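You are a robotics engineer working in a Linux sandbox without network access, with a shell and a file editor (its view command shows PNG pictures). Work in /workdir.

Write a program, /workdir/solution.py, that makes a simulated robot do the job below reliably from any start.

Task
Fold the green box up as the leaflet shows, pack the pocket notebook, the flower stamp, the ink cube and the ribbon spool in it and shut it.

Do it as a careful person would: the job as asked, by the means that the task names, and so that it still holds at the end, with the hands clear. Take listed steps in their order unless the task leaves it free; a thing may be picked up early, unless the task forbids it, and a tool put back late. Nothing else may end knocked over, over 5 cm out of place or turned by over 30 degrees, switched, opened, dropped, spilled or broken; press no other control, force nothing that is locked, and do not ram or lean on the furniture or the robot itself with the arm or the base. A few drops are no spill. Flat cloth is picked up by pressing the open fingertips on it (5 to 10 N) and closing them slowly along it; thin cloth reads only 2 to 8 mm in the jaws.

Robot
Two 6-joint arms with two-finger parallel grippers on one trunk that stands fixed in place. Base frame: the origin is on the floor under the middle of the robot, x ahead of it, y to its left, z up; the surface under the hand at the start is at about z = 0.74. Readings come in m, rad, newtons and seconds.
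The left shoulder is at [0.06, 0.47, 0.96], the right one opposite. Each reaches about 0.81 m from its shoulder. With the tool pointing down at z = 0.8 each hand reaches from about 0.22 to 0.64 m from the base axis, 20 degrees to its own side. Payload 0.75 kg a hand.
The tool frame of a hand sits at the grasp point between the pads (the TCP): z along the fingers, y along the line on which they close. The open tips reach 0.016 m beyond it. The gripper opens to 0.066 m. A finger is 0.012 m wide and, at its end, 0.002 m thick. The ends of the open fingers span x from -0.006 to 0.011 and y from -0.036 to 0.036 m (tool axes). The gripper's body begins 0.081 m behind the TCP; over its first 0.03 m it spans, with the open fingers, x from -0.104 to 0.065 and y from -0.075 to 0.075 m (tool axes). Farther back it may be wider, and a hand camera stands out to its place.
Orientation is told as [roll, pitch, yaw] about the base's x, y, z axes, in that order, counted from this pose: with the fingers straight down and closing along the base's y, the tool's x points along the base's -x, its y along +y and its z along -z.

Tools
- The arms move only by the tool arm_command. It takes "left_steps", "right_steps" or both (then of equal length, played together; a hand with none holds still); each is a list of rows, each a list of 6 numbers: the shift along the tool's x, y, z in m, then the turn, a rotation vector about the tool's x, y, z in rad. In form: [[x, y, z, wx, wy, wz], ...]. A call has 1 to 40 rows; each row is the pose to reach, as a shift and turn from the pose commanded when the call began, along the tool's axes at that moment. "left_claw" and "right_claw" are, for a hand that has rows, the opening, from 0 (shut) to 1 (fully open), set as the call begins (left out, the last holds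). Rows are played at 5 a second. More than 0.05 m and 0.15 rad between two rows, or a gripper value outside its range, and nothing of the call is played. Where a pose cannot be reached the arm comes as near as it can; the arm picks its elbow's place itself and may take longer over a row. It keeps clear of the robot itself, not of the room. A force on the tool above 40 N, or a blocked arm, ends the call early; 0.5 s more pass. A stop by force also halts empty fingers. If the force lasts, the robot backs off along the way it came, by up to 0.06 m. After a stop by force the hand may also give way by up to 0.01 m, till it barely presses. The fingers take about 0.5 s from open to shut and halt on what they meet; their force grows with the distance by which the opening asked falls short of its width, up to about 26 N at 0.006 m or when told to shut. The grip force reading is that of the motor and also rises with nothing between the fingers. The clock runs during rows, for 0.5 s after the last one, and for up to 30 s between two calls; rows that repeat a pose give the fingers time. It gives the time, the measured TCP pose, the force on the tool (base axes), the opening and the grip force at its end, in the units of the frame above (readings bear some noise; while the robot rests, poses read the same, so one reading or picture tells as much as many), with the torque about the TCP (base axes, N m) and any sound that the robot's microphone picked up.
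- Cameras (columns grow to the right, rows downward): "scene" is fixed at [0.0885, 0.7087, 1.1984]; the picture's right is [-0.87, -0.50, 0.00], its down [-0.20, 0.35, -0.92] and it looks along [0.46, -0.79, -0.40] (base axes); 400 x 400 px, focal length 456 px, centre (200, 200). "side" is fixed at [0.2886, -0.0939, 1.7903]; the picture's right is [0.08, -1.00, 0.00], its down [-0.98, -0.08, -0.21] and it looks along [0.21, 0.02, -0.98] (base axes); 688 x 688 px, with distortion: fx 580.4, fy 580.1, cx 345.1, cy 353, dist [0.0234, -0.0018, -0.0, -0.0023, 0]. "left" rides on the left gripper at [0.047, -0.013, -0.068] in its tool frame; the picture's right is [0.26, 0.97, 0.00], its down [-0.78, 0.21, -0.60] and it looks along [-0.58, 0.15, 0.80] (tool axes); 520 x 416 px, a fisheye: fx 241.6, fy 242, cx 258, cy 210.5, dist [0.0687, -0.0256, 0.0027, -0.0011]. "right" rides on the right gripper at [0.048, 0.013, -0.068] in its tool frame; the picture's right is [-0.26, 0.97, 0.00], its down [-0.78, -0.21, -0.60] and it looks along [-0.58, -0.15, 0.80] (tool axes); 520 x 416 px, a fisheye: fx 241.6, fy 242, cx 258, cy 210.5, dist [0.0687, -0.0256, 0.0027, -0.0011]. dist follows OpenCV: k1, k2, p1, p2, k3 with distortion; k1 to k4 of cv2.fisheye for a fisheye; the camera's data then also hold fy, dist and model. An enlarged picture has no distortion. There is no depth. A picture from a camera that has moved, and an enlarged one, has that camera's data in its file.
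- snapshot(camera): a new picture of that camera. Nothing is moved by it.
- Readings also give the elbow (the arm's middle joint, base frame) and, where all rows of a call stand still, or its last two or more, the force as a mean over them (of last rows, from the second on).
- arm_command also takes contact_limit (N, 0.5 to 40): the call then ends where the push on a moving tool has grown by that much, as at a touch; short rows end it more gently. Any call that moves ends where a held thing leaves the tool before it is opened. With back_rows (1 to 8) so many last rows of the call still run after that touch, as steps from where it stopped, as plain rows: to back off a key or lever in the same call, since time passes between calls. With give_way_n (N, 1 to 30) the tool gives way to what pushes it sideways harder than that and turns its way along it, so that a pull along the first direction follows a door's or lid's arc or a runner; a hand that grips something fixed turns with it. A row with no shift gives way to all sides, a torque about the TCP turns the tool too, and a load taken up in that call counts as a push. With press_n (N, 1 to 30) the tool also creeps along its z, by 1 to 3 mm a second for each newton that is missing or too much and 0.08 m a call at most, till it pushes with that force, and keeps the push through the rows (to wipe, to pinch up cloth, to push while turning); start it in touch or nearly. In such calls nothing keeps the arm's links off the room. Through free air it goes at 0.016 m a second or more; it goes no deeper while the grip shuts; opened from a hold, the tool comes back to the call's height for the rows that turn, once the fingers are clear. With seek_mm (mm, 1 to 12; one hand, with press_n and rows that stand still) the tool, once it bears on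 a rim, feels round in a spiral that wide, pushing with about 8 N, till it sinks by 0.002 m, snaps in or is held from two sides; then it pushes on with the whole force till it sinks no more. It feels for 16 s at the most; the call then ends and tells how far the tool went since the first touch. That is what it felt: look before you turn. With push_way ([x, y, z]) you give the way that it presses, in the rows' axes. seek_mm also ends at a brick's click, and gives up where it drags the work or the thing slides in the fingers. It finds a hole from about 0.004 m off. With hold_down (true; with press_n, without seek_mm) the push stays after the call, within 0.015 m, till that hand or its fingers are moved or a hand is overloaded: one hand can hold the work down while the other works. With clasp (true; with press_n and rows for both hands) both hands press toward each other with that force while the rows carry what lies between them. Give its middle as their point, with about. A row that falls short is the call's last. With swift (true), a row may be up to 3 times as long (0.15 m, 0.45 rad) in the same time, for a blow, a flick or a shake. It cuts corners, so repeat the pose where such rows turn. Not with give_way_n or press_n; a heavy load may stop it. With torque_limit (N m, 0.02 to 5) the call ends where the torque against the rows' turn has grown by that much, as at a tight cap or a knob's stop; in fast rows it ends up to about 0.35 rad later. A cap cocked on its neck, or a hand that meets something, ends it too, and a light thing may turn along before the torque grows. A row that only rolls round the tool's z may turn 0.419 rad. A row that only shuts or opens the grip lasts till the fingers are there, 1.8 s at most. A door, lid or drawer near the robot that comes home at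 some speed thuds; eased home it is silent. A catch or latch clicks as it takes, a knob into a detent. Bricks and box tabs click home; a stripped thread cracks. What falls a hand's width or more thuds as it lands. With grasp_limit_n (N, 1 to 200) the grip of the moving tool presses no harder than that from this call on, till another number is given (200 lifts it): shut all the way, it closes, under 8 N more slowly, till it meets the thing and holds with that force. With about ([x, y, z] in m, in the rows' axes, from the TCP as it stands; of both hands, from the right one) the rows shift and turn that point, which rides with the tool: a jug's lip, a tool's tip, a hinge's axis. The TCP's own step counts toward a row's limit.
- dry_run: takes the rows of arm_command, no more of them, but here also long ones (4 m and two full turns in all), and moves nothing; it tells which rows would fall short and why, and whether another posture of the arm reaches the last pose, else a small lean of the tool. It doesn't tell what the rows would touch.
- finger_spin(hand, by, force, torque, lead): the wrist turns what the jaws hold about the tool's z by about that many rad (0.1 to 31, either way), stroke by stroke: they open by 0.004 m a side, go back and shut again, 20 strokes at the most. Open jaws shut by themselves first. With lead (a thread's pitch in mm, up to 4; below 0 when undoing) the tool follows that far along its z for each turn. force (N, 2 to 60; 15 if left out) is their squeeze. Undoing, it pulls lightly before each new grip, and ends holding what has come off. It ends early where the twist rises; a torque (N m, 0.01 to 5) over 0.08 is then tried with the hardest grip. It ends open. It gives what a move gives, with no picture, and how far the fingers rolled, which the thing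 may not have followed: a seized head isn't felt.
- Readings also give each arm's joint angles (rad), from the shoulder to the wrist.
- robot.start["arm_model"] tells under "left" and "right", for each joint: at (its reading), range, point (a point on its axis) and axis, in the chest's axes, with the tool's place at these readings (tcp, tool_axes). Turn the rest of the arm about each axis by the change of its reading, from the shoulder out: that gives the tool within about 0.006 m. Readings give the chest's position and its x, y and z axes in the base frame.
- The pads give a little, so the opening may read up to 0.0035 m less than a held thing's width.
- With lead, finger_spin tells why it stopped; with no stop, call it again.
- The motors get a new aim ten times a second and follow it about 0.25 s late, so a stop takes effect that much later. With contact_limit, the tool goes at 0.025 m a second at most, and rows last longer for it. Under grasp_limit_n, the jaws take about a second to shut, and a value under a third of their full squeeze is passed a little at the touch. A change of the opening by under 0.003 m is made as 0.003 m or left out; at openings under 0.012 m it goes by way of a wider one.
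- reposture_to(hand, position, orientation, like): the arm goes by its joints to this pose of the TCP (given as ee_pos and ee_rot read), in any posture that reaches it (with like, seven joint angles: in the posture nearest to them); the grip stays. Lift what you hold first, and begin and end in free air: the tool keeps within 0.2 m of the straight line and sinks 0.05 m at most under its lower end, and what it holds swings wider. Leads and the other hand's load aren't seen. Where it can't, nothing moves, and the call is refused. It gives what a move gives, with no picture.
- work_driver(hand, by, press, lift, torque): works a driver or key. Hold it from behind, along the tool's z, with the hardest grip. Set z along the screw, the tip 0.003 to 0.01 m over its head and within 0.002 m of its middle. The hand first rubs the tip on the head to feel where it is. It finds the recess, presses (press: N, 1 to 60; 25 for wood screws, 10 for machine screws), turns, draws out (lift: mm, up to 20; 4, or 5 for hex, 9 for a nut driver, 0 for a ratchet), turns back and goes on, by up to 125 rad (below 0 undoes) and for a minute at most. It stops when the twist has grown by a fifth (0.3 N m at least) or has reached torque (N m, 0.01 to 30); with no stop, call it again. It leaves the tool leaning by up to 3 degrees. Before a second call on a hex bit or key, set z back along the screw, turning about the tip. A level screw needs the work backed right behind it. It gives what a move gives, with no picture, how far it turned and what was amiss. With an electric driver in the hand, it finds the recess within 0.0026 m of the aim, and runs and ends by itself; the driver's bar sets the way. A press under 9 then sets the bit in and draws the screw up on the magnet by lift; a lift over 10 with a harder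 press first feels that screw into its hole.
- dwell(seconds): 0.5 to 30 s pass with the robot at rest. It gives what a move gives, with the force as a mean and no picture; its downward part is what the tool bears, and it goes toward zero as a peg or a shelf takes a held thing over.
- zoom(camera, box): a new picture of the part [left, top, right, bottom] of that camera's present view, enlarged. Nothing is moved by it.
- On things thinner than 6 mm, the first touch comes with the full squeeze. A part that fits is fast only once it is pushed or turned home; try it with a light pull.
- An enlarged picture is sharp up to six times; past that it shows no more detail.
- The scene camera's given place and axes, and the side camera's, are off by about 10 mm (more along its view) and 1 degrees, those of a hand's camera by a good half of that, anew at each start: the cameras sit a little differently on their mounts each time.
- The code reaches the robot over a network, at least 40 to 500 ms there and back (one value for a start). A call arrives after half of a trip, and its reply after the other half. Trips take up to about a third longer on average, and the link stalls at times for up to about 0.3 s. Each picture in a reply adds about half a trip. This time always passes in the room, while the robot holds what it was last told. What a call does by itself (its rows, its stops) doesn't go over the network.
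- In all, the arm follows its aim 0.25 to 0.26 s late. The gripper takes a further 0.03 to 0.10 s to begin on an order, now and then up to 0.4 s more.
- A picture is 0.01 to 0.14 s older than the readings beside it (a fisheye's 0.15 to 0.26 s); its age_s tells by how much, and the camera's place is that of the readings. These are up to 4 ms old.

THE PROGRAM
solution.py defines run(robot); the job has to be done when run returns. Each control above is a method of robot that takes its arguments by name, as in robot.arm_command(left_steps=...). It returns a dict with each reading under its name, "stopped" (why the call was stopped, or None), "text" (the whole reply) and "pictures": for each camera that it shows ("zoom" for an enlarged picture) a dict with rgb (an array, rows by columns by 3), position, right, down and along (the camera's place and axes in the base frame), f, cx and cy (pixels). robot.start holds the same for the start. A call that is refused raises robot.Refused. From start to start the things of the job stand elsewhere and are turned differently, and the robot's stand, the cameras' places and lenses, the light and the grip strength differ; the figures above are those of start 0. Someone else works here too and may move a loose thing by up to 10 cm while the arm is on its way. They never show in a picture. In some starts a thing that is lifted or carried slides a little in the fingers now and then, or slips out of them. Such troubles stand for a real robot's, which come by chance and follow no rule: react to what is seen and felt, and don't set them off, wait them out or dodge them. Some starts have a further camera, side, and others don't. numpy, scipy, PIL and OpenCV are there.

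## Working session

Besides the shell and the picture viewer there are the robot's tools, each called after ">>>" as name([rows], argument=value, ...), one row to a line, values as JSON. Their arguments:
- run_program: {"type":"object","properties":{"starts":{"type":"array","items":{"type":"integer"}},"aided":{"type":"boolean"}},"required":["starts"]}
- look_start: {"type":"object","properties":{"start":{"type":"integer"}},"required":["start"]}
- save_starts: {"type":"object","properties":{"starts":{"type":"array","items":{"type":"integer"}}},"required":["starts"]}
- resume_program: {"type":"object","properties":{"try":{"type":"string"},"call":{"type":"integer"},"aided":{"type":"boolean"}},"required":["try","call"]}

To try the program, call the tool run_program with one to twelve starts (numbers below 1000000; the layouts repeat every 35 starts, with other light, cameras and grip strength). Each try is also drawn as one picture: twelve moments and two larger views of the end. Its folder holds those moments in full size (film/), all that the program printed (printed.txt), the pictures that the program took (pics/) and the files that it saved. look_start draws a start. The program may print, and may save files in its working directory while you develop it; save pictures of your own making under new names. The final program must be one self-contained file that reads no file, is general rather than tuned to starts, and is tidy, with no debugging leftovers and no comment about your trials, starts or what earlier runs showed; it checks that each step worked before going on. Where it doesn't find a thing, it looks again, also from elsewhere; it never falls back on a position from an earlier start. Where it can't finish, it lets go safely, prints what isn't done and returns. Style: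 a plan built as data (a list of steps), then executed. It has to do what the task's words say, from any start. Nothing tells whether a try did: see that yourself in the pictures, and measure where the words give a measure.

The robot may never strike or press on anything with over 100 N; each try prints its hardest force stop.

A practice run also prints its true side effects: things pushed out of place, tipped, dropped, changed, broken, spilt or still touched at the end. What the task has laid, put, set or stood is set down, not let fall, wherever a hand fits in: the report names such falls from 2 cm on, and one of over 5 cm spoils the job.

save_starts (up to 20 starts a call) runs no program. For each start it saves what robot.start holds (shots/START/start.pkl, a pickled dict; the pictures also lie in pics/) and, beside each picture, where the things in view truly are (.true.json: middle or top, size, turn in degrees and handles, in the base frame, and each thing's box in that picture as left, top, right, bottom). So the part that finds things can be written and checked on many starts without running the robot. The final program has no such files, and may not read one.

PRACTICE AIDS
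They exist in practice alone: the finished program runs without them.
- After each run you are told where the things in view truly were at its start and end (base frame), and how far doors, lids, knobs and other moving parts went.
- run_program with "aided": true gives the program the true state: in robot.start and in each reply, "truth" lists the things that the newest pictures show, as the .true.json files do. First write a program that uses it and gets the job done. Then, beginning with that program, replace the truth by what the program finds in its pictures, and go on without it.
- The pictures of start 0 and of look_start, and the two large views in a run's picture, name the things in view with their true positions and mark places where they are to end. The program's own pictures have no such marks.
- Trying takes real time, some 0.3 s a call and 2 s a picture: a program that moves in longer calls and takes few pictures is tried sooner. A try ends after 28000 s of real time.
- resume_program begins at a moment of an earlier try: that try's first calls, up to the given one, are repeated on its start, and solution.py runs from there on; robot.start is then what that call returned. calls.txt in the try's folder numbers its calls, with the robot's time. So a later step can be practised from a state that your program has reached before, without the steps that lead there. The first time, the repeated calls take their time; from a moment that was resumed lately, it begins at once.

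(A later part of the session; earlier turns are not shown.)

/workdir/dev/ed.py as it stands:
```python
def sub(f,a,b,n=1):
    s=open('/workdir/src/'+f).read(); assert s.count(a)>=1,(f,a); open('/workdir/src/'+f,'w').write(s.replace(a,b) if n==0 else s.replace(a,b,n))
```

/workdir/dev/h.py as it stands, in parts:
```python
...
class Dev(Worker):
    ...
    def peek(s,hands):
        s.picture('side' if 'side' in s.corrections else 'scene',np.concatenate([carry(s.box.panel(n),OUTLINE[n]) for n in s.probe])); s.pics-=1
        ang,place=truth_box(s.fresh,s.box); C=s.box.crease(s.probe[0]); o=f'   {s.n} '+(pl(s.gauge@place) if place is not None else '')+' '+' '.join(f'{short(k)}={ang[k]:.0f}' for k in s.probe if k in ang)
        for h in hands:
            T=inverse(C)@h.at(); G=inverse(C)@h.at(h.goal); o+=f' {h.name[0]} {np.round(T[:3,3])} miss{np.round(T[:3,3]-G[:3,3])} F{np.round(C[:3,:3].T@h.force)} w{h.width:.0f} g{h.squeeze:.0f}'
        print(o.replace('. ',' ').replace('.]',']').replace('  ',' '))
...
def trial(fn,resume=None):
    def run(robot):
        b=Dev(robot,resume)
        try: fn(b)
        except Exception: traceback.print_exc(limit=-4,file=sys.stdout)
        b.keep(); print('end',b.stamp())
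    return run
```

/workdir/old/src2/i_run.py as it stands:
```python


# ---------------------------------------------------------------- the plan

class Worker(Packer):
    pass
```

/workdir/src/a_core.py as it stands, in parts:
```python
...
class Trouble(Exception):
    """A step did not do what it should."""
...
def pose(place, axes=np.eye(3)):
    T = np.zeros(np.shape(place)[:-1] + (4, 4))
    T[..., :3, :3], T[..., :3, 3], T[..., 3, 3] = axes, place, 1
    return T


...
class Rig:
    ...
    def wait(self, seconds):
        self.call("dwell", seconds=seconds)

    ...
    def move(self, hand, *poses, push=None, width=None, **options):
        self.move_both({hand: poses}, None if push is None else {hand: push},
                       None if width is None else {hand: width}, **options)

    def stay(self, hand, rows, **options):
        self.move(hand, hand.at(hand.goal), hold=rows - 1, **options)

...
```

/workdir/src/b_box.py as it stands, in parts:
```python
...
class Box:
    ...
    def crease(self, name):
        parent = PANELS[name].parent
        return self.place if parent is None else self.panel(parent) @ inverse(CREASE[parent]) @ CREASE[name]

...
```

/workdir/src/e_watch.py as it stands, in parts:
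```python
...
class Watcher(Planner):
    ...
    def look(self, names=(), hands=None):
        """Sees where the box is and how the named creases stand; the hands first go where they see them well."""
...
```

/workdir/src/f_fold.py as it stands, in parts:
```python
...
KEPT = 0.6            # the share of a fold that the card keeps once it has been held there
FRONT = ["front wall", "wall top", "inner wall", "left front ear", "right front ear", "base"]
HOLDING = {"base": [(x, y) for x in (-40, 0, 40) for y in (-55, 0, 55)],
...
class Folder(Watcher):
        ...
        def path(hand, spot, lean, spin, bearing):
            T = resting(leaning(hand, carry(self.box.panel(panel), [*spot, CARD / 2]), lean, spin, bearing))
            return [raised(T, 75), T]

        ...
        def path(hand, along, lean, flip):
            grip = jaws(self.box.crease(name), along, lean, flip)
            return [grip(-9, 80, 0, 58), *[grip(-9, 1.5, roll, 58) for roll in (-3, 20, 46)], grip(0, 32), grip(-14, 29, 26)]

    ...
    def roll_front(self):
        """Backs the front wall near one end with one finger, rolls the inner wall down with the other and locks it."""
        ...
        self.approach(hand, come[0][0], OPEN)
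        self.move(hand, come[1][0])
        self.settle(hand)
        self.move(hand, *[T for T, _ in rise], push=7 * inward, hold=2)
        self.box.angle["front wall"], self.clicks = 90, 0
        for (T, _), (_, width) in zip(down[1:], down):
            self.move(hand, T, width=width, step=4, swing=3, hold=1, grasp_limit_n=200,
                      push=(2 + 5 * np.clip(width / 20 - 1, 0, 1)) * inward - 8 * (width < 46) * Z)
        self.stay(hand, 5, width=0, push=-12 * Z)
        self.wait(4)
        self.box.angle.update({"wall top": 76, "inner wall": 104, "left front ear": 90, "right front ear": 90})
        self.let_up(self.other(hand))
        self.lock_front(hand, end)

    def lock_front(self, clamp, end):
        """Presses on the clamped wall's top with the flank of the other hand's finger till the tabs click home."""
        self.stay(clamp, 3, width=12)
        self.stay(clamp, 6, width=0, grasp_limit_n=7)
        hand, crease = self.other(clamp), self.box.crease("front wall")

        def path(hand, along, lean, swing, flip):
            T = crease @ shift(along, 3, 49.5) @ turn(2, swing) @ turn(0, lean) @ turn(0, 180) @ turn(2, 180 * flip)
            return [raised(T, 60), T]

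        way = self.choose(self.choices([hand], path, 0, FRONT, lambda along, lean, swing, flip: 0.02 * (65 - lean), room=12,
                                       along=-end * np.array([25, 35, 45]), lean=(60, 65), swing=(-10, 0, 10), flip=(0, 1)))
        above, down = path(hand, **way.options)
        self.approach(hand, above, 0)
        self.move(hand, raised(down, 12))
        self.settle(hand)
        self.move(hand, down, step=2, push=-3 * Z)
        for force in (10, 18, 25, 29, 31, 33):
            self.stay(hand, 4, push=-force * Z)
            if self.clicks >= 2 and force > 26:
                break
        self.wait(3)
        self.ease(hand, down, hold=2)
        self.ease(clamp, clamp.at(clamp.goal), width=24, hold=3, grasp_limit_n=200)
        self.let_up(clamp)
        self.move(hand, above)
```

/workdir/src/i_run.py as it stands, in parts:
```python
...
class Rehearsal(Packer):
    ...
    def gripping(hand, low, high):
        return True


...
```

```bash
cd /workdir; cat src/g_lid.py; cat src/h_pack.py
```

```text
# ---------------------------------------------------------------- the lid

Hold = namedtuple("Hold", "hand above down")


class Closer(Folder):
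    """Raises and shuts the lid."""

    def lid_hands(self):
        """The hand on the side of the lid and the other one."""
        return self.hands[::self.box.side()]

    def lid_ways(self, hand, boxes, out, first=None):
        """The ways to push the lid through the states of the boxes, with the fingertips so far out on it."""
        def path(hand, along, lean, swing, spin):
            axes = self.box.place @ turn(2, swing) @ turn(0, -lean) @ DOWN @ turn(2, spin)
            return ([pose(carry(self.box.place, [along, *first]), axes[:3, :3])] if first else []) + [
                touching(box.panel("lid"), "lid", along, out, axes) for box in boxes]

        return self.choices([hand], path, 0, ["lid", "lid flap"],
                            lambda along, lean, swing, spin: 0.005 * abs(swing) + 0.004 * abs(along),
                            stages=boxes[:1] * bool(first) + boxes, other=False, room=15,
                            along=(-25, 0, 25), lean=(40, 48), swing=range(-45, 46, 15), spin=range(0, 360, 45))

    def wall_hold(self, hand, boxes, walls, clear_of):
        """The best way for a hand to clamp one of the standing walls, clear of the other hand's postures."""
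        found = []
        for name in walls:
            def path(hand, along, lean, flip):
                T = jaws(self.box.crease(name), along, lean, flip)(-3 * (name in FRONT), 28)
                return [T @ shift(0, 0, -55), T]

            with suppress(Trouble):
                found += self.choices([hand], path, 24, FRONT if name in FRONT else [name],
                                      lambda along, lean, flip: 0.005 * abs(lean) + 0.001 * abs(along), boxes,
                                      other=False, room=15, along=range(-50, 51, 10),
                                      lean=(-50, -40, -30, -15, 0, 15, 30, 40, 50), flip=(0, 1))
        others = self.other(hand).balls(clear_of, 0)
        gaps = [ball_gap(hand.balls(hold.postures[:, None], 24), others).min() for hold in found]
        found = [hold._replace(score=min(hold.score, gap / 20)) for hold, gap in zip(found, gaps) if gap > 3]
        if not found:
            raise Trouble("no hand can hold the box")
        return Hold(hand, *hand.at(self.choose(sorted(found, key=lambda hold: -hold.score)).postures))

    def take_hold(self, hold):
        self.park(self.other(hold.hand))
        self.approach(hold.hand, hold.above, 24)
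        self.check_box(hold.hand)
        self.move(hold.hand, hold.down)
        self.settle(hold.hand)
        self.stay(hold.hand, 5, width=0, grasp_limit_n=200)
        if not self.gripping(hold.hand, 0.8, 12):
            raise Trouble("the jaws missed the wall")

    def drop_hold(self, hold):
        self.ease(hold.hand, hold.down, width=24, hold=2)
        self.move(hold.hand, hold.above)

    @staticmethod
    def gripping(hand, low, high):
        return low < hand.width < high

    def raise_back(self):
        """Lifts the box by its front wall to get under the lid, then pushes the back wall and the lid up."""
        hand, holder = self.lid_hands()
        folds = [(12, 3), (20, 6), (30, 10), (45, 15), (60, 15), (75, 15), (90, 15)]
        boxes = [self.box.folded({"back wall": wall, "lid": lid}) for wall, lid in folds]
        way = self.choose(self.lid_ways(hand, boxes, 130, first=(266, 18)))
        flap = LENGTH["lid flap"] * cos(self.box.angle["lid flap"])
        hold = self.wall_hold(holder, boxes[-1:], ["front wall"], way.postures)
        under, *sweep = hand.at(way.postures)
        behind = pose((45 + max(flap, 0)) * self.box.place[:3, 1])
        self.take_hold(hold)
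        self.move(holder, raised(hold.down, 75))
        self.approach(hand, raised(behind @ under, 90), 0)
        self.move(hand, behind @ under, under)
        self.move_both({holder: [hold.down], hand: [sweep[0]]}, {holder: -5 * Z}, step=6)
        self.move(hand, *sweep[1:])
        self.wait(10)
        self.move(hand, *sweep[-2:2:-1], behind @ sweep[3])
        self.box.angle.update({"back wall": 43, "lid": 2})
        self.drop_hold(hold)

    def lid_at(self, hand, angle):
        """The pose straight below the hand in which it holds the lid at an angle."""
        T = hand.at(hand.goal)
        panel = self.box.folded({"back wall": 90, "lid": angle}).panel("lid")
        fingers = carry(inverse(panel) @ T, SHUT_FINGERS)
        return raised(T, (-CARD / 2 - fingers[fingers[:, 1] < LENGTH["lid"], 2].max()) / panel[2, 2])

    def tuck_flap(self, hand, holder):
        """Pushes the flap in past the front wall while the lid comes down on it."""
        lid = self.box.angle["lid"]
        boxes = [self.box.folded({"lid": lid + more, "lid flap": 90}) for more in (0, 8)]

        def flap_end(box):
            return carry(inverse(box.place) @ box.panel("lid flap"), [0, LENGTH["lid flap"], -CARD / 2])

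        height = flap_end(boxes[0])[2] + 13

        def path(hand, lean, swing, spin):
            axes = self.box.place @ turn(2, swing) @ turn(0, lean) @ DOWN @ turn(2, spin)
            return [pose(carry(self.box.place, [0, y, height + up]), axes[:3, :3])
                    for y, up in ((-125, 22), (-98, 0), (-71, 0), (-69, -12))]

        way = self.choose(self.choices([holder], path, 0, [*FRONT, "lid", "lid flap"],
                                       lambda lean, swing, spin: 0.005 * abs(swing), room=15, lean=(50, 60),
                                       swing=(-40, -20, 0, 20, 40), spin=range(0, 360, 45)))
        away, before, pushed, low = holder.at(way.postures)
        inward = self.box.place[:3, 1]
        self.approach(holder, away, 0)
        self.move(holder, before)
        self.settle(holder)
        self.move(holder, pushed, step=3, push=4 * inward)
        self.settle(holder)
        self.move_both({hand: [self.lid_at(hand, lid + 8)], holder: [low]}, {hand: -2 * Z}, step=2, hold=2)
        self.ease(holder, before, away)

    def shut_lid(self):
        """Swings the lid over while the other hand holds the box, tucks the flap in and presses the lid home."""
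        hand, holder = self.lid_hands()
        wall, lid = self.box.angle["back wall"], self.box.angle["lid"]
        end = max(48, lid + 12)
        folds = [(wall - 12, lid), (wall, lid), ((wall + 90) / 2, lid + 5), (90, lid + 10), (90, (lid + 10 + end) / 2), (90, end)]
        boxes = [self.box.folded({"back wall": wall, "lid": lid}) for wall, lid in folds]
        way = self.choose(self.lid_ways(hand, boxes, 115))
        hold = self.wall_hold(holder, boxes[-1:], ["left side", "right side"], way.postures)
        sweep = hand.at(way.postures)
        self.take_hold(hold)
        self.stay(holder, 2, push=-6 * Z)
        self.approach(hand, sweep[0], 0)
        self.move(hand, *sweep[1:])
        self.settle(hand)
        self.box.angle.update(boxes[-1].angle)
        self.drop_hold(hold)
        self.park(holder)
        self.move(hand, self.lid_at(hand, 71), step=4, push=-1.5 * Z)
        self.settle(hand)
        self.box.angle["lid"] = 71
        self.look(["lid", "lid flap"], [holder])
        self.tuck_flap(hand, holder)
        self.box.angle.update({"lid": 80, "lid flap": 100})
        self.park(holder)
        self.move(hand, self.lid_at(hand, 90), step=3, push=-6 * Z)
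        self.press(hand, self.lid_at(hand, 90), 16)
        self.wait(10)
        self.box.angle.update({"lid": 90, "lid flap": 90})
        self.let_up(hand, 100)
        self.wait(10)


# ---------------------------------------------------------------- moving things and the box

GRIP_HEIGHT = 6.0
INSIDE = np.array([(-77, -64), (77, -64), (77, 75), (-77, 75)], float)


def between(A, B, share, yaw):
    """Level poses on the straight way from A to B, turning by yaw."""
    share = np.asarray(share, float)
    return pose(A[:3, 3] + share[..., None] * (B - A)[:3, 3], about(2, np.radians(heading(A) + share * yaw)))


def outline(name, place):
    return carry(place, np.c_[footprint(name), np.zeros(len(footprint(name)))])


def hull_balls(name, places):
    """Small spheres on the faces of a thing in each of the places."""
    half = THINGS[name].size / 2 - 4
    points = grid(*[np.linspace(-half[i], half[i], int(half[i] / 8) + 2) for i in (0, 1)], 4).reshape(-1, 3)
    if THINGS[name].corners > 4:
        points[:, :2] *= np.minimum(1, half[0] / (np.hypot(*points[:, :2].T) + 1e-9))[:, None]
    return points @ np.swapaxes(places[..., :3, :3], -1, -2) + places[..., None, :3, 3], np.full(len(points), 4.0)


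class Packer(Closer):
    """Slides the box, and carries the things."""

    def in_box(self, name):
        return name in self.things and inset(INSIDE, outline(name, inverse(self.box.place) @ self.things[name])).min() > 0

    def gap_round(self, name, places, but=()):
        """The free room round a thing in each of the places."""
        balls = hull_balls(name, places)
        return np.min([block_gap(block, *balls) for block in self.obstacles() if block.name not in (name, *but)], 0)

    def grips(self, name, goals, release):
        """The ways to take a thing by its sides and to put it at one of the goals, opening by release there."""
        kind, place = THINGS[name], self.things[name]

        def path(hand, goal, side, lean, flip):
            grip = shift(0, 0, GRIP_HEIGHT) @ turn(2, 90) @ turn(1, lean) @ DOWN @ turn(2, 180 * flip)
            ends = place @ turn(2, side) @ grip, goals[goal] @ grip
            return [ends[0] @ shift(0, 0, -95), ends[0], ends[1], ends[1] @ shift(0, 0, -70)]

        ways = []
        for hand in self.hands:
            mixes = [dict(goal=goal, side=side, lean=lean, flip=flip) for goal in range(len(goals))
                     for side in range(0, 360, kind.period) for lean in LEANS for flip in (0, 1)]
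            q = hand.solve(np.array([path(hand, **mix) for mix in mixes]))
            margin = np.minimum(hand.margin(q[:, :2]), hand.margin(q[:, 2:]))
            for i in np.flatnonzero(margin > 0):
                ways.append(Choice(min(margin[i] / 0.2, 1) - 0.012 * abs(mixes[i]["lean"]) - 0.01 * mixes[i]["goal"]
                                   - 0.04 * np.abs(q[i, 1] - q[i, 2]).max(), hand, mixes[i], q[i]))
        found = []
        for way in sorted(ways, key=lambda way: -way.score)[:300]:
            rooms = [self.clearance(way.hand, q, min(kind.size[0] + more, OPEN), [name, "base"], None, False).min()
                     for q, more in ((way.postures[:2], 22), (way.postures[2:], release))]
            if min(rooms) > 0:
                found.append(way._replace(score=way.score + min(min(rooms) / 8 - 1, 0)))
            if found and max(other.score for other in found) >= way.score:
                break
        if not found:
            raise Trouble(f"no grip takes the {name} where it belongs")
        return sorted(found, key=lambda way: -way.score)

    def see_thing(self, hand, name):
        """Looks at a thing from the hand; returns how far it lies from where it was expected."""
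        known = self.things[name]
        area = [(known[i, 3] - 170, known[i, 3] + 170) for i in (0, 1)]
        if self.note_things([self.view(hand.name)], [name], area, 1.0):
            self.seek([name])
            return np.inf
        yaw = wrap(heading(self.things[name]) - heading(known), THINGS[name].period) * (THINGS[name].corners <= 4)
        self.things[name] = pose(self.things[name][:3, 3], known[:3, :3]) @ turn(2, yaw)
        return np.linalg.norm((self.things[name] - known)[:2, 3]) + abs(yaw)

    def carry_way(self, hand, name, grip, start, goal):
        """Level poses for a held thing from start to goal, as low over the table as they can be."""
        heights, found = np.array([14, 36, 62, 90, 125, 160, 195, 230]), []
        corners = [[carry(self.box.place, [side * x, y, 0]) for y in ys]
                   for side in (-1, 1) for x in (120, 165) for ys in ((0,), (120,), (300, 60))]
        for vias, extra in itertools.product([[]] + corners, (0, 360, -360)):
            stops = np.array([start[:3, 3], *vias, goal[:3, 3]])
            gone = np.r_[0, np.linalg.norm(np.diff(stops, axis=0), axis=1).cumsum()]
            yaw = wrap(heading(goal) - heading(start)) + extra
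            share = np.linspace(0, 1, int(max(gone[-1] / 20, abs(yaw) / 8)) + 3)
            level = between(start, goal, np.clip(share / 0.8, 0, 1), yaw)
            level[:, :2, 3] = np.stack([np.interp(share * gone[-1], gone, stops[:, i]) for i in (0, 1)], 1)
            if hand.margin(np.r_[[hand.goal], hand.solve(level @ grip)]) <= 0:
                continue
            poses = pose(heights[:, None] * Z)[:, None] @ level
            q = hand.solve(poses @ grip)
            free = ((self.gap_round(name, poses) > 8) & (hand.margin(q[..., None, :]) > 0)
                    & (self.clearance(hand, q, hand.width, []) > 6))
            free[:2, [0, -1]] |= free[2, [0, -1]]
            lifts = np.pad(free.argmax(0), 2, mode="edge")
            lifts = sliding_window_view(lifts, 5).max(1)
            if free[lifts, np.arange(len(level))].all():
                falls = heights[lifts] + 400 * (inset(self.table, level[:, :3, 3]) < 15)
                found.append((np.maximum(falls, 25).sum(), list(poses[lifts, np.arange(len(level))])))
        if not found:
            raise Trouble(f"no free way for the {name}")
        return min(found, key=lambda way: way[0])[1]

    def set_down(self, hand, T, release):
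        """Lowers the load till it rests, lets it go and draws the fingers back."""
        self.move(hand, T, step=3, push=-2 * Z, hold=2)
        hand.load = None
        self.ease(hand, T, width=min(hand.width + release + 1.5, OPEN), hold=3, grasp_limit_n=200)
        self.move(hand, T @ shift(0, 0, -70), step=8)

    def put(self, name, goals, release):
        """Takes a thing to one of the goals."""
        size = THINGS[name].size
        for _ in range(4):
            way = self.choose(self.grips(name, goals, release))
            hand, known = way.hand, self.things[name]
            self.park(self.other(hand))
            self.approach(hand, way.postures[0], OPEN)
            if self.see_thing(hand, name) < 12:
                break
        else:
            raise Trouble(f"the {name} keeps moving")
        start, goal = self.things[name] @ turn(2, way.options["side"]), goals[way.options["goal"]]
        grip = inverse(known @ turn(2, way.options["side"])) @ hand.at(way.postures[1])
        self.move(hand, start @ grip @ shift(0, 0, -size[2] - 4), width=min(size[0] + 22, OPEN), step=15)
        self.settle(hand)
        self.move(hand, start @ grip, step=4, hold=1)
        if hand.at()[2, 3] - (start @ grip)[2, 3] > size[2] - GRIP_HEIGHT - 5:
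            raise Trouble(f"a finger came down on the {name}")
        self.settle(hand, 2, 2)
        self.stay(hand, 6, width=0, grasp_limit_n=22)
        if not self.gripping(hand, size[0] - 6, size[0] + 4):
            raise Trouble(f"the jaws missed the {name}")
        hand.load = name
        del self.things[name]
        poses = self.carry_way(hand, name, grip, start, goal)
        self.move(hand, *[T @ grip for T in poses], step=20, swing=8)
        if not self.gripping(hand, size[0] - 6, size[0] + 6):
            raise Trouble(f"the {name} slipped out")
        self.settle(hand)
        self.move(hand, raised(goal @ grip, 8), step=8)
        self.settle(hand, 2)
        self.set_down(hand, goal @ grip, release)
        self.things[name] = goal
        self.see_thing(hand, name)

    def pack(self, name):
        slot = THINGS[name].slot
        goals = [self.box.place @ shift(-2 * slot[0, 3] * mirrored, 0, 0) @ slot for mirrored in range(1 + (slot[0, 3] != 0))]
        goals = [goal for goal in goals if self.gap_round(name, goal, ["base"]) > 2]
        if not goals:
            raise Trouble(f"the {name}'s place in the box is taken")
        self.put(name, goals, 7)

    def put_aside(self, name):
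        """Takes a thing out of the way, to the nearest free place at its side of the table."""
        place = self.things[name]
        spots = grid(np.arange(260, 520, 30), np.sign(place[1, 3]) * np.arange(470, 640, 30), TABLE).reshape(-1, 3)
        spots = spots[(inset(self.table, spots) > 60) & (self.gap_round(name, pose(spots)) > 50)]
        if not len(spots):
            raise Trouble(f"there is no room to put the {name} aside")
        spots = spots[np.argsort(np.linalg.norm(spots - place[:3, 3], axis=1))[:3]]
        self.put(name, [pose(spot) @ turn(2, yaw) for spot in spots for yaw in (0, 90)], 16)

    def drag(self, boxes):
        """Presses one hand on the flat lid and one on the base, and takes the box through the places of the boxes."""
        def path(hand, spot, lean, spin):
            poses = [resting(leaning(hand, carry(box.place, [0, spot, CARD / 2]), lean, spin)) for box in boxes]
            return [raised(poses[0], 75), *poses, raised(poses[-1], 75)]

        def on_table(spots):
            return [y for y in spots if inset(self.table, np.array([carry(box.place, [0, y, 0]) for box in boxes])).min() > 30]

        front = (0, -50, -155) if self.box.angle["inner wall"] < 3 else (0, 50)
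        ways = [self.choices([hand], path, 0, ["base", "lid", "inner wall"], lambda spot, lean, spin: 0.006 * lean,
                             stages=[boxes[0], *boxes, boxes[-1]], other=False,
                             spot=on_table(spots), lean=(10, 20, 30, 40), spin=range(0, 360, 45))[:12]
                for hand, spots in zip(self.lid_hands(), ((205, 160, 255), front))]
        pair = max(itertools.product(*ways), key=lambda pair: sum(way.score for way in pair) + min(
            ball_gap(*[way.hand.balls(way.postures, 0) for way in pair]).min() / 15, 3))
        paths = {way.hand: path(self.choose([way]).hand, **way.options) for way in pair}
        self.park()
        for hand, poses in paths.items():
            self.approach(hand, poses[0], 0)
        self.check_box(hand)
        for hand, poses in paths.items():
            self.move(hand, raised(poses[1], 5), step=20)
            self.press(hand, poses[1], 9)
        self.move_both({hand: poses[2:-1] for hand, poses in paths.items()},
                       {hand: 5 * unit((poses[-2] - poses[1])[:3, 3]) - 9 * Z for hand, poses in paths.items()}, hold=2)
        self.box.place = boxes[-1].place
        for hand in paths:
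            self.let_up(hand)

    def tow(self, boxes):
        """Clamps a standing wall and takes the box through the places of the boxes."""
        def path(hand, wall, along, lean, flip):
            poses = [jaws(box.crease(wall), along, lean, flip)(-3 * (wall in FRONT), 30) for box in boxes]
            return [poses[0] @ shift(0, 0, -55), *poses, poses[-1] @ shift(0, 0, -55)]

        walls = ["front wall", "left side", "right side"]
        way = self.choose(self.choices(self.hands, path, 18, FRONT + walls,
                                       lambda wall, along, lean, flip: 0.008 * abs(lean) + 0.1 * walls.index(wall),
                                       stages=[boxes[0], *boxes, boxes[-1]], other=False, room=12,
                                       wall=walls, along=(-30, 0, 30), lean=(-30, -15, 0, 15, 30), flip=(0, 1)))
        above, down, *along, away = path(way.hand, **way.options)
        self.take_hold(Hold(way.hand, above, down))
        self.move(way.hand, *[raised(T, 1.5) for T in along], step=8, swing=2, hold=2)
        self.settle(way.hand, 1, 3)
        self.box.place = boxes[-1].place
        self.drop_hold(Hold(way.hand, away, along[-1]))

    def slide(self, goal):
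        """Moves the box, with what is in it, along the table."""
        start, packed = self.box.place, list(filter(self.in_box, self.things))
        boxes = [self.box.moved(place) for place in between(start, goal, np.linspace(0, 1, 7), wrap(heading(goal) - heading(start)))]
        gaps = [self.leaflet_gap(box) for box in boxes]
        if min(gaps) < min(gaps[0] - 2, 12):
            raise Trouble("the box would touch the leaflet")
        self.brush_past(boxes, set(self.things) - set(packed))
        inside = {name: self.things.pop(name) for name in packed}
        try:
            (self.drag if self.box.angle["back wall"] < 12 else self.tow)(boxes)
        finally:
            self.things.update({name: self.box.place @ inverse(start) @ place for name, place in inside.items()})

    def leaflet_gap(self, box):
        return block_gap(self.leaflet, np.concatenate([carry(box.panel(name), OUTLINE[name]) for name in PANELS]), 0)

    def brush_past(self, boxes, names):
        for name in names:
            balls = hull_balls(name, self.things[name])
            if min(block_gap(block, *balls) for box in boxes for block in box.blocks()) < 14:
                self.in_the_way(name)

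    def in_the_way(self, name):
        raise Trouble(f"the {name} is in the way")
```

```bash
cd /workdir; cat src/i_run.py; cat dev/h.py; cat dev/ed.py dev/build.sh dev/reh.py; ls runs | tail -12
```

```text
# ---------------------------------------------------------------- the plan

Step = namedtuple("Step", "title action arguments watch done")
FAIR, GOOD, TRIES = 0.35, 0.55, 5


def stands(name, low, high=180):
    return lambda work: low <= work.box.angle[name] <= high


def locked(work):
    angle = work.box.angle
    return 83 <= angle["front wall"] <= 97 and angle["wall top"] + angle["inner wall"] > 165


def shut(work):
    angle = work.box.angle
    return angle["back wall"] + angle["lid"] > 174 and angle["lid"] > 82


def crease_steps(name, goal, low, high):
    return [Step(f"lift the {name}", "stand_up", [name], [name], stands(name, 45)),
            Step(f"fold the {name}", "lay_over", [name, goal], CARRIED[name], stands(name, low, high))]


def ear_step(side, end, goal, high):
    name = f"{side} {end} ear"
    return Step(f"turn in the {name}", "turn_ear", [name, goal], [f"{side} side", name], stands(name, 72, high))


FRONT_WALLS, LID = FRONT[:3], ["back wall", "lid"]
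PLAN = [
    Step("find the box and the things", "survey", [], None, lambda work: work.calibrated),
    Step("slide the blank to the middle", "centre", [], None, lambda work: work.near(next(work.stations()))),
    *crease_steps("left side", 94, 88, 101),
    *crease_steps("right side", 94, 88, 101),
    *[ear_step(side, end, goal, high) for end, goal, high in (("front", 85, 97), ("back", 87, 100)) for side in ("left", "right")],
    Step("lift the front wall", "lift_front", [], FRONT_WALLS,
         lambda work: sum(work.box.angle[name] for name in FRONT_WALLS) > 15),
    Step("raise the front wall", "raise_front", [], FRONT_WALLS, stands("front wall", 35)),
    Step("lock the inner wall", "roll_front", [], FRONT_WALLS, locked),
    *crease_steps("lid flap", 83, 77, 89),
    *crease_steps("left lid wing", 90, 85.5, 100),
    *crease_steps("right lid wing", 90, 85.5, 100),
    Step("raise the back wall", "raise_back", [], LID, stands("back wall", 28)),
    *[Step(f"pack the {name}", "pack", [name], [], lambda work, name=name: work.in_box(name)) for name in THINGS],
    Step("shut the lid", "shut_lid", [], LID, shut),
]


class Rehearsal(Packer):
    """Goes through a step in thought, to learn how well it fits and which things lie in its way."""

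    def __init__(self, work, ignored=()):
        vars(self).update(copy.deepcopy({name: value for name, value in vars(work).items() if name not in ("robot", "cameras")}))
        self.worst, self.ignored, self.brushed = 1.0, set(ignored), set()
        for hand in self.hands:
            hand.goal = hand.read = self.rest(hand)

    def rate(self, action, arguments):
        try:
            getattr(self, action)(*arguments)
        except Trouble:
            self.worst = -1.0
        return self

    def assume(self, place):
        """Takes the box, with what is in it, to be at a place."""
        motion = place @ inverse(self.box.place)
        self.things.update({name: motion @ self.things[name] for name in filter(self.in_box, self.things)})
        self.box.place = place
        self.brush_past([self.box], self.ignored)

    def play(self, postures, pushes=None, widths=None, **options):
        for hand, q in postures.items():
            balls = hand.balls(np.array(q), max(hand.width, (widths or {}).get(hand, 0)))
            self.brushed |= {name for name in self.ignored if block_gap(thing_block(name, self.things[name]), *balls).min() < 12}
            hand.goal = hand.read = q[-1]
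            hand.width = (widths or {}).get(hand, hand.width)

    def in_the_way(self, name):
        self.brushed.add(name)

    def skip(self, *arguments, **options):
        return 0

    call = anchor = look = read_box = box_views = check_box = see_thing = skip

    @staticmethod
    def gripping(hand, low, high):
        return True


class Worker(Packer):
    """Carries the plan out."""

    def stations(self):
        """Places for the box on the table and clear of the leaflet; the handiest come first."""
        side = self.box.side()
        spots = itertools.product(range(335, 500, 15), range(-140, 50, 30), (0, -12, 12))
        for x, y, yaw in sorted(spots, key=lambda s: abs(s[0] - 412) / 15 + abs(s[1] + 78) / 25 + abs(s[2]) / 5):
            place = shift(x, side * y, self.box.place[2, 3]) @ turn(2, 90 + side * (yaw - 90))
            if inset(self.table, carry(place, OUTLINE["base"])).min() > 5 and self.leaflet_gap(self.box.moved(place)) > 25:
                yield place

    def near(self, place):
        return np.abs(apart(self.box.place, place) / np.repeat([12, 0.06], 3)).max() < 1

    def loose(self):
        return [name for name in self.things if not self.in_box(name)]

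    def clear(self, names):
        for name in sorted(names, key=lambda name: -abs(self.things[name][1, 3])):
            self.put_aside(name)

    def bring(self, place):
        """Slides the box to a place, after putting aside what lies in its way."""
        self.clear(Rehearsal(self, self.loose()).rate("slide", [place]).brushed)
        self.slide(place)
        self.look()

    def centre(self):
        self.seek([name for name in THINGS if name not in self.things])
        self.bring(next(self.stations()))

    def make_room(self, step):
        """Moves the box and the loose things, if need be, till the hands fit well for a step."""
        for _ in range(3):
            best = Rehearsal(self).rate(step.action, step.arguments)
            if best.worst >= FAIR:
                return
            best, others = (best.worst + 0.1, None, ()), set(self.loose()) - set(step.arguments)
            for place in [None, *self.stations()]:
                trial = Rehearsal(self, others)
                if place is not None:
                    trial.assume(place)
                trial.rate(step.action, step.arguments)
                if trial.worst > best[0] and (place is None or Rehearsal(self, self.loose()).rate("slide", [place]).worst > -1):
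                    best = trial.worst, place, trial.brushed
                if best[0] >= GOOD:
                    break
            _, place, names = best
            if place is None and not names:
                return
            self.clear(names)
            if place is not None:
                self.bring(place)

    def let_go(self):
        """Sets down what is held, opens the jaws and draws the hands back from the work."""
        for hand in sorted(self.hands, key=lambda hand: np.linalg.norm(hand.push)):
            hand.reset(hand.read, hand.sent)
            if hand.load and hand.width > 20:
                with suppress(Trouble):
                    self.move(hand, raised(hand.at(), TABLE + GRIP_HEIGHT - hand.at()[2, 3]), step=5, contact_limit=8)
            hand.load = None
            for step in (np.eye(4), shift(0, 0, -45)) if hand.at()[2, 3] < TABLE + 190 else ():
                with suppress(Trouble):
                    self.move(hand, hand.at(hand.goal) @ step, width=min(hand.width + 7 * (hand.width > 1), OPEN), hold=2,
                              grasp_limit_n=200)
            with suppress(Trouble):
                self.anchor(hand)
        self.park()

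    def perform(self, step):
        """Tries a step till it is done; tells whether it is."""
        troubled = False
        for tries_left in range(TRIES, -1, -1):
            try:
                if troubled:
                    self.let_go()
                    if self.calibrated:
                        self.look(step.watch or [])
                        self.seek([name for name in THINGS if name not in self.things])
                troubled = False
                if step.done(self) or not tries_left:
                    break
                if step.watch is not None:
                    self.make_room(step)
                getattr(self, step.action)(*step.arguments)
                if step.watch is not None:
                    self.look(step.watch)
            except Trouble as trouble:
                print(f"While trying to {step.title}: {trouble}.")
                troubled = True
        return not troubled and step.done(self)


def run(robot):
    work = Worker(robot)
    undone = list(itertools.dropwhile(work.perform, PLAN))
    with suppress(Trouble):
        work.let_go()
    print("Not done: " + ", ".join(step.title for step in undone) if undone else "The box is folded, packed and shut.")
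import pickle,sys,os,traceback,time,glob,json
for _f in sorted(glob.glob('/workdir/src/[a-z]_*.py')): exec(compile(open(_f).read(),os.path.basename(_f),'exec'))
np.set_printoptions(precision=1,suppress=True,linewidth=200)
def short(n): return n if n=='lid' else ''.join(w[0] for w in n.split())
def fmt(x):
    if isinstance(x,Choice): return f'{x.hand.name[0]} {x.score:.2f} '+','.join(f'{k[:2]}={v}' for k,v in x.options.items())
    if isinstance(x,float): return f'{x:.1f}'
    return str(x)
def pl(T): return f'({T[0,3]:.0f},{T[1,3]:.0f},{heading(T):.1f})'
def truth_box(truth,box):
    ang={k.replace('green box ',''):t['now'] for k,t in truth.items() if 'now' in t}; b=truth.get('green box',{}); A=[];W=[]
    tb=box.folded(ang); tb.place=np.eye(4)
    if b: A.append([0,0,0.]); W.append(b['centre'])
    for n in ang:
        p=PANELS[n].parent
        while p in ang: p=PANELS[p].parent
        if p=='base' and 'ear' not in n and 'wing' not in n: A.append(tb.crease(n)[:3,3]); W.append(truth['green box '+n]['pivot'])
    place=None
    if len(A)>2:
        A=np.array(A)[:,:2]; W=np.array(W)[:,:2]*1e3; a=A-A.mean(0); w=W-W.mean(0); yaw=np.arctan2((a[:,0]*w[:,1]-a[:,1]*w[:,0]).sum(),(a*w).sum())
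        place=pose(np.r_[W.mean(0)-about(2,yaw)[:2,:2]@A.mean(0),741.4],about(2,yaw))
    return ang,place
class Dev(Worker):
    n=0; gauge=np.eye(4)
    def __init__(s,robot,resume=None):
        s.t0=time.time()
        if resume:
            f=glob.glob(f'/workdir/runs/{resume[0]:03d}_start*/state_{resume[1]}.pkl')[0]
            vars(s).update(pickle.load(open(f,'rb'))); s.robot=robot; s.t0=time.time()
            s.cameras=pickle.load(open(os.path.dirname(f)+'/cams.pkl','rb')); pickle.dump(s.cameras,open('cams.pkl','wb'))
            return
        super().__init__(robot); s.n=0; s.truth={}; s.fresh={}; s.clock=0; s.pics=0
        pickle.dump(s.cameras,open('cams.pkl','wb'))
    def keep(s):
        pickle.dump({k:v for k,v in vars(s).items() if k not in('robot','cameras')},open(f'state_{s.n}.pkl','wb'))
    def call(s,control,**k):
        s.n+=1; r=super().call(control,**k); s.clock=r.get('clock',s.clock)
        if control in('zoom','snapshot'): s.pics+=1
        else: s.fresh={}
        for t in (r.get('truth') or []): s.truth[t['name']]=t; s.fresh[t['name']]=t
        if control not in('zoom','snapshot') and s.box is not None:
            fr=sys._getframe(1); st=[]
            while fr and len(st)<2:
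                if fr.f_code.co_name not in('send','play','move','move_both','stay','wait','ease','call') and not fr.f_code.co_filename.endswith('h.py') or fr.f_code.co_filename=='e_watch.py': st.append(f'{fr.f_code.co_name}:{fr.f_lineno}')
                fr=fr.f_back
            B=inverse(s.box.place); o=f'{s.n} {s.clock:.0f}s {"<".join(st)}'
            for h in s.hands:
                T=B@h.at(); G=B@h.at(h.goal)
                if T[2,3]<200: o+=f' | {h.name[0]}{"*" if h.name+"_steps" in k else ""} {np.round(T[:3,3])} m{np.round(T[:3,3]-G[:3,3])} F{np.round(B[:3,:3]@h.force)} w{h.width:.0f} g{h.squeeze:.0f}'
            open('trace.txt','a').write(re.sub(r' +',' ',o.replace('. ',' ').replace('.]',']').replace('-0 ','0 ').replace('-0]','0]')).replace('[ ','[')+'\n')
        STD=('clock','chest','stops so far')+tuple(h+k for h in ('left','right') for k in ('_ee_','_force','_wrist','_width','_gripper','_joint','_elbow',' joints allow'))
        ex=[l for l in r['text'].split('\n') if not l.startswith(STD) and 'mean force' not in l]
        if ex and control not in('zoom','snapshot'): print('  TEXT',s.n,' '.join(ex).replace('; the commanded pose is now the measured one','')[:150])
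        return r
    def choose(s,c):
        print('  way',s.n,fmt(c[0])); return super().choose(c)
    def stamp(s): return f'[{s.n} p{s.pics} {s.clock:.0f}s real {time.time()-s.t0:.0f} cpu {time.process_time():.0f}]'
    def report(s,tag,names=()):
        ang,place=truth_box(s.fresh,s.box); e=''
        if place is not None and tag=='survey': s.gauge=s.box.place@inverse(place)
        if place is not None: d=apart(s.gauge@place,s.box.place); e=f'err({d[0]:.1f},{d[1]:.1f},{np.degrees(d[5]):.1f})'
        print(' ',tag,s.n,pl(s.box.place),e,' '.join(f'{short(k)}={v:.0f}'+(f'/{ang[k]:.0f}' if k in ang else '') for k,v in s.box.angle.items() if k in names or abs(v-ang.get(k,v))>2.5))
    def read_box(s,views,names,*a):
        small=[{k:(v if k!='rgb' else (v*1.).astype(np.float16)) for k,v in vars(w).items() if k in('place','model','dist','focal','centre','rgb')} for w in views]
        pickle.dump((small,s.box.place,s.box.angle,list(names),a,truth_box(s.fresh,s.box)),open(f'look_{s.n}.pkl','wb'))
        try: super().read_box(views,names,*a)
        finally: s.report('look',names)
    def note_things(s,views,names,*a):
        m=super().note_things(views,names,*a); o=[]
        for n in names:
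            if n in m: o.append(short(n)+' missing'); continue
            t=s.fresh.get(n) or s.truth.get(n); T=inverse(s.gauge)@s.things[n]
            o.append(short(n)+pl(T)+(f' err({T[0,3]-1e3*t["centre"][0]:.1f},{T[1,3]-1e3*t["centre"][1]:.1f},{wrap(heading(T)-t["yaw"],THINGS[n].period):.0f})' if t else ''))
        if len(views)==1: print('  things',s.n,' '.join(o))
        return m
    def where(s,hand,T=None,tag=''):
        T=s.box.place if T is None else T; print(f'  {tag} {hand.name[0]} tip',(inverse(T)@hand.at())[:3,3],'miss',s.miss(hand),'F',hand.force,f'w {hand.width:.1f} g {hand.squeeze}')
    probe=None
    def play(s,postures,*a,**k):
        try: super().play(postures,*a,**k)
        finally:
            if s.probe: s.peek(postures)
    def peek(s,hands):
        s.picture('side' if 'side' in s.corrections else 'scene',np.concatenate([carry(s.box.panel(n),OUTLINE[n]) for n in s.probe])); s.pics-=1
        ang,place=truth_box(s.fresh,s.box); C=s.box.crease(s.probe[0]); o=f'   {s.n} '+(pl(s.gauge@place) if place is not None else '')+' '+' '.join(f'{short(k)}={ang[k]:.0f}' for k in s.probe if k in ang)
        for h in hands:
            T=inverse(C)@h.at(); G=inverse(C)@h.at(h.goal); o+=f' {h.name[0]} {np.round(T[:3,3])} miss{np.round(T[:3,3]-G[:3,3])} F{np.round(C[:3,:3].T@h.force)} w{h.width:.0f} g{h.squeeze:.0f}'
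        print(o.replace('. ',' ').replace('.]',']').replace('  ',' '))
    def survey(s):
        super().survey(); s.fresh=s.truth; s.report('survey'); print('  table',s.table.min(0),'leaflet',pl(s.leaflet.frame),list(s.corrections),{short(k):pl(v) for k,v in s.things.items()})
    def perform(s,step):
        s.step=PLAN.index(step); s.keep(); print(f'#{s.step}',step.title,s.stamp(),flush=True); return super().perform(step)
    def slide(s,goal): print('  slide',pl(goal)); super().slide(goal)
    def put_aside(s,name): print('  aside',name); super().put_aside(name)
def whole(first=None,last=None):
    def go(b):
        for st in PLAN[getattr(b,'step',0) if first is None else first:last]:
            if not b.perform(st): print('GAVE UP',st.title); break
        b.step+=1; b.let_go()
    return go
def trial(fn,resume=None):
    def run(robot):
        b=Dev(robot,resume)
        try: fn(b)
        except Exception: traceback.print_exc(limit=-4,file=sys.stdout)
        b.keep(); print('end',b.stamp())
    return run
def sub(f,a,b,n=1):
    s=open('/workdir/src/'+f).read(); assert s.count(a)>=1,(f,a); open('/workdir/src/'+f,'w').write(s.replace(a,b) if n==0 else s.replace(a,b,n))
#!/bin/bash
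cat /workdir/src/[a-z]_*.py > ${1:-/workdir/solution.py}
import sys; sys.path.insert(0,'/workdir/dev')
from h import *
import h as H
def base_state():
    S=pickle.load(open('/workdir/runs/078_start0/state_78.pkl','rb')); w=Worker.__new__(Worker); vars(w).update(S); w.robot=w.cameras=None
    for hand in w.hands: hand.offsets*=0; hand.base=np.eye(4)
    w.truth=w.fresh={}
    return w
class Loud(Rehearsal):
    def choose(s,c): s.log.append(fmt(c[0])); return super().choose(c)
    def rate(s,a,args):
        s.log=[]
        try: getattr(s,a)(*args)
        except Trouble as t: s.worst=-1.; s.log.append(str(t))
        return s
if __name__=='__main__':
    w=base_state()
    for st in PLAN:
        t=time.time(); r=Loud(w).rate(st.action,st.arguments); print(f'{st.title}: {r.worst:.2f} {time.time()-t:.1f}s',r.log)
        w.box,w.things=r.box,r.things
074_start0
075_start0
076_start0
077_start0
078_start0
079_start0
080_start0
081_start0
082_start0
083_start0
084_start0
085_start0
```

View /workdir/start0/pics/000_side.png

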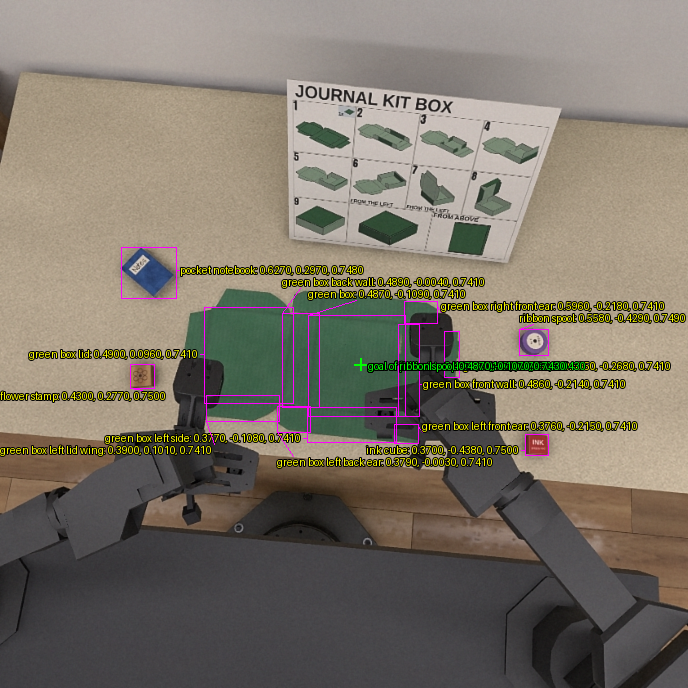

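```bash
cd /workdir; cat solution.py; cat runs/085_start0/printed.txt | head -80; cat runs/084_start0/printed.txt | head -60
```

```text
import sys; sys.path.insert(0,'/workdir/dev')
from h import *
class Stop(Exception): pass
def go(b):
    def stop(*a): raise Stop
    b.let_up=stop
    try: b.roll_front()
    except Stop: pass
    del b.let_up
    b.keep(); b.probe=['front wall','wall top','inner wall']; h=b.right; b.peek([h])
    at=b.outer_finger(-15,0,-45); inward=-b.box.crease('front wall')[:3,1]
    b.stay(h,4,push=0*Z); b.stay(h,4,push=8*Z)
    for roll in (-6,-12,-18):
        b.move(h,at(b.front_point("front wall", 19, 90), roll, h.width-2)[0],push=4*Z,hold=3)
    b.move(h,at(b.front_point("front wall", 19, 90), 0, h.width)[0],push=0*Z,hold=3)
run=trial(go,(84,576))
  way 576 r 0.88 le=-15,fl=0
  way 578 l 0.88 sp=(36, 45),le=30,sp=90,be=0
  TEXT 601 stopped in row 2 (right hand): the held thing left the tool
  606 (419,-73,-0.9) fw=89 wt=92 iw=69 r [-38 -10 23] miss[ 2 -7 3] F[2 0 4] w18 g26
  608 (419,-73,-0.8) fw=89 wt=89 iw=74 r [-38 -9 24] miss[ 2 -6 4] F[-1 -1 -0] w18 g23
  610 (419,-72,-0.7) fw=89 wt=85 iw=80 r [-39 -9 26] miss[ 2 -6 6] F[ 6 3 -3] w17 g21
  612 (423,-71,0.4) fw=89 wt=75 iw=95 r [-44 -9 34] miss[-3 -4 13] F[-14 -10 -6] w13 g26
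  614 (421,-73,-0.2) fw=89 wt=70 iw=104 r [-41 -7 29] miss[-1 -3 7] F[-13 -8 -11] w12 g26
  616 (420,-74,-0.7) fw=89 wt=66 iw=105 r [-40 -6 27] miss[ 1 -3 5] F[-15 -9 -13] w14 g27
  618 (425,-70,-1.6) fw=90 wt=70 iw=106 r [-44 -8 31] miss[-3 -3 11] F[11 8 2] w10 g22
end [618 p140 1071s real 70 cpu 2]
#10 lift the front wall [512 p120 909s real 0 cpu 1]
  way 512 r 1.00 al=0,le=0,fl=0
  look 530 (415,-74,-2.2) err(-1.6,-0.9,-0.1) iw=21/19
  look 540 (416,-73,-2.1) err(-0.5,-0.3,0.1) fw=0/-0 wt=1/2 iw=19/19
#11 raise the front wall [540 p130 948s real 47 cpu 10]
  way 540 r 1.00 le=0,fl=0
  way 542 l 0.96 sp=(0, 62),le=10,sp=225,be=-30
  look 576 (416,-74,-2.0) err(-0.5,-0.9,0.1) fw=52/48 wt=6/35 iw=53/28
#12 lock the inner wall [576 p137 1014s real 111 cpu 18]
  way 576 r 0.88 le=-15,fl=0
  way 578 l 0.88 sp=(36, 45),le=30,sp=90,be=0
  way 608 l 0.84 al=25,le=65,sw=10,fl=1
  TEXT 620 stopped in row 3 (left hand): the force on the tool passed its limit at 40 N (the readings are from after the stop)
While trying to lock the inner wall: the arm stopped in row 3 (left hand): the force on the tool passed its limit at 40 N (the readings are from after the stop); the commanded pose is now the measured one.
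  look 638 (428,-62,0.4) err(-0.4,-0.1,0.2) rfe=84/87 fw=45/44 wt=75/50 iw=9/36
  way 640 r 0.86 le=-15,fl=0
  way 642 l 0.88 sp=(36, 45),le=30,sp=90,be=0
  TEXT 664 stopped in row 3 (right hand): the held thing left the tool
  way 672 l 0.81 al=45,le=65,sw=0,fl=1
  TEXT 685 stopped in row 3 (left hand): the force on the tool passed its limit at 40 N (the readings are from after the stop)
While trying to lock the inner wall: the arm stopped in row 3 (left hand): the force on the tool passed its limit at 40 N (the readings are from after the stop); the commanded pose is now the measured one.
  look 703 (443,-11,-16.7) err(0.0,-1.2,0.2) lfe=90/86 fw=52/52 wt=94/55 iw=-1/42
  way 705 r 0.74 le=-15,fl=0
  way 707 l 0.92 sp=(36, 62),le=20,sp=90,be=0
  way 737 l 1.00 al=35,le=65,sw=10,fl=1
  TEXT 749 stopped in row 3 (left hand): the force on the tool passed its limit at 40 N (the readings are from after the stop)
While trying to lock the inner wall: the arm stopped in row 3 (left hand): the force on the tool passed its limit at 40 N (the readings are from after the stop); the commanded pose is now the measured one.
  look 767 (457,2,-13.3) err(-0.0,0.6,0.1) rfe=73/87 lfe=90/86 fw=56/52 wt=6/55 iw=99/50
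  aside flower stamp
  way 769 l 0.97 go=1,si=180,le=0,fl=1
  things 774 fs(440,314,-87.8) err(0.3,-0.9,1)
  things 786 fs(448,463,0.7) err(0.1,-0.3,2)
  aside pocket notebook
While trying to lock the inner wall: there is no room to put the pocket notebook aside.
  look 800 (457,1,-13.6) err(0.2,0.5,-0.0) rfe=73/87 lfe=90/86 fw=55/52 wt=11/55 iw=96/50
  aside pocket notebook
While trying to lock the inner wall: there is no room to put the pocket notebook aside.
  look 816 (457,0,-13.6) err(0.1,0.2,-0.0) rfe=73/87 lfe=90/86 fw=53/52 wt=19/55 iw=89/50 bw=4/2
GAVE UP lock the inner wall
end [824 p178 1481s real 529 cpu 68]
```

```bash
cd /workdir; cp -r src old/src3; cat > /tmp/e.py <<'EOF'
import sys; sys.path.insert(0,'/workdir/dev')
from ed import sub
sub('f_fold.py','''        self.stay(hand, 5, width=0, push=-12 * Z)
        self.wait(4)
''','''        self.stay(hand, 5, width=0, push=-12 * Z)
        self.seat_inner_wall(hand, down[-1][0])
''')
sub('f_fold.py','''    def lock_front(self, clamp, end):
''','''    def seat_inner_wall(self, hand, clamped):
        """Where the tabs catch on the floor, rolls the shut jaws outward, so that the inner one draws them up."""
        axis = self.box.crease("front wall")[:3, 0]
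        for roll in (-6, -12, -18, -24, 0):
            if roll and self.gripping(hand, 5, DOUBLE_WALL):
                continue
            rolled = pose(clamped[:3, 3], Rotation.from_rotvec(np.radians(roll) * axis).as_matrix() @ clamped[:3, :3])
            self.move(hand, rolled, push=(5 if roll else -12) * Z, hold=3)
        self.wait(4)
        if not self.gripping(hand, 5, DOUBLE_WALL + 1):
            raise Trouble("the inner wall does not come down")

    def lock_front(self, clamp, end):
''')
sub('f_fold.py','''FRONT = [''','''DOUBLE_WALL = 12.5    # the most that the jaws read on the rolled front wall
FRONT = [''')
sub('f_fold.py','''            if self.clicks >= 2 and force > 26:
''','''            if self.clicks >= 2 and force > 26 or np.linalg.norm(hand.force) > 33:
''')
EOF
python /tmp/e.py; cat > solution.py <<'EOF'
import sys; sys.path.insert(0,'/workdir/dev')
from h import *
def go(b):
    seat=b.seat_inner_wall
    def f(*a):
        b.probe=['front wall','wall top','inner wall']; b.peek([a[0]]); seat(*a)
    b.seat_inner_wall=f
    try: b.roll_front()
    finally: del b.seat_inner_wall; b.probe=None
    b.look(FRONT_WALLS)
run=trial(go,(84,576))
EOF
```

```text
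(no output)
```

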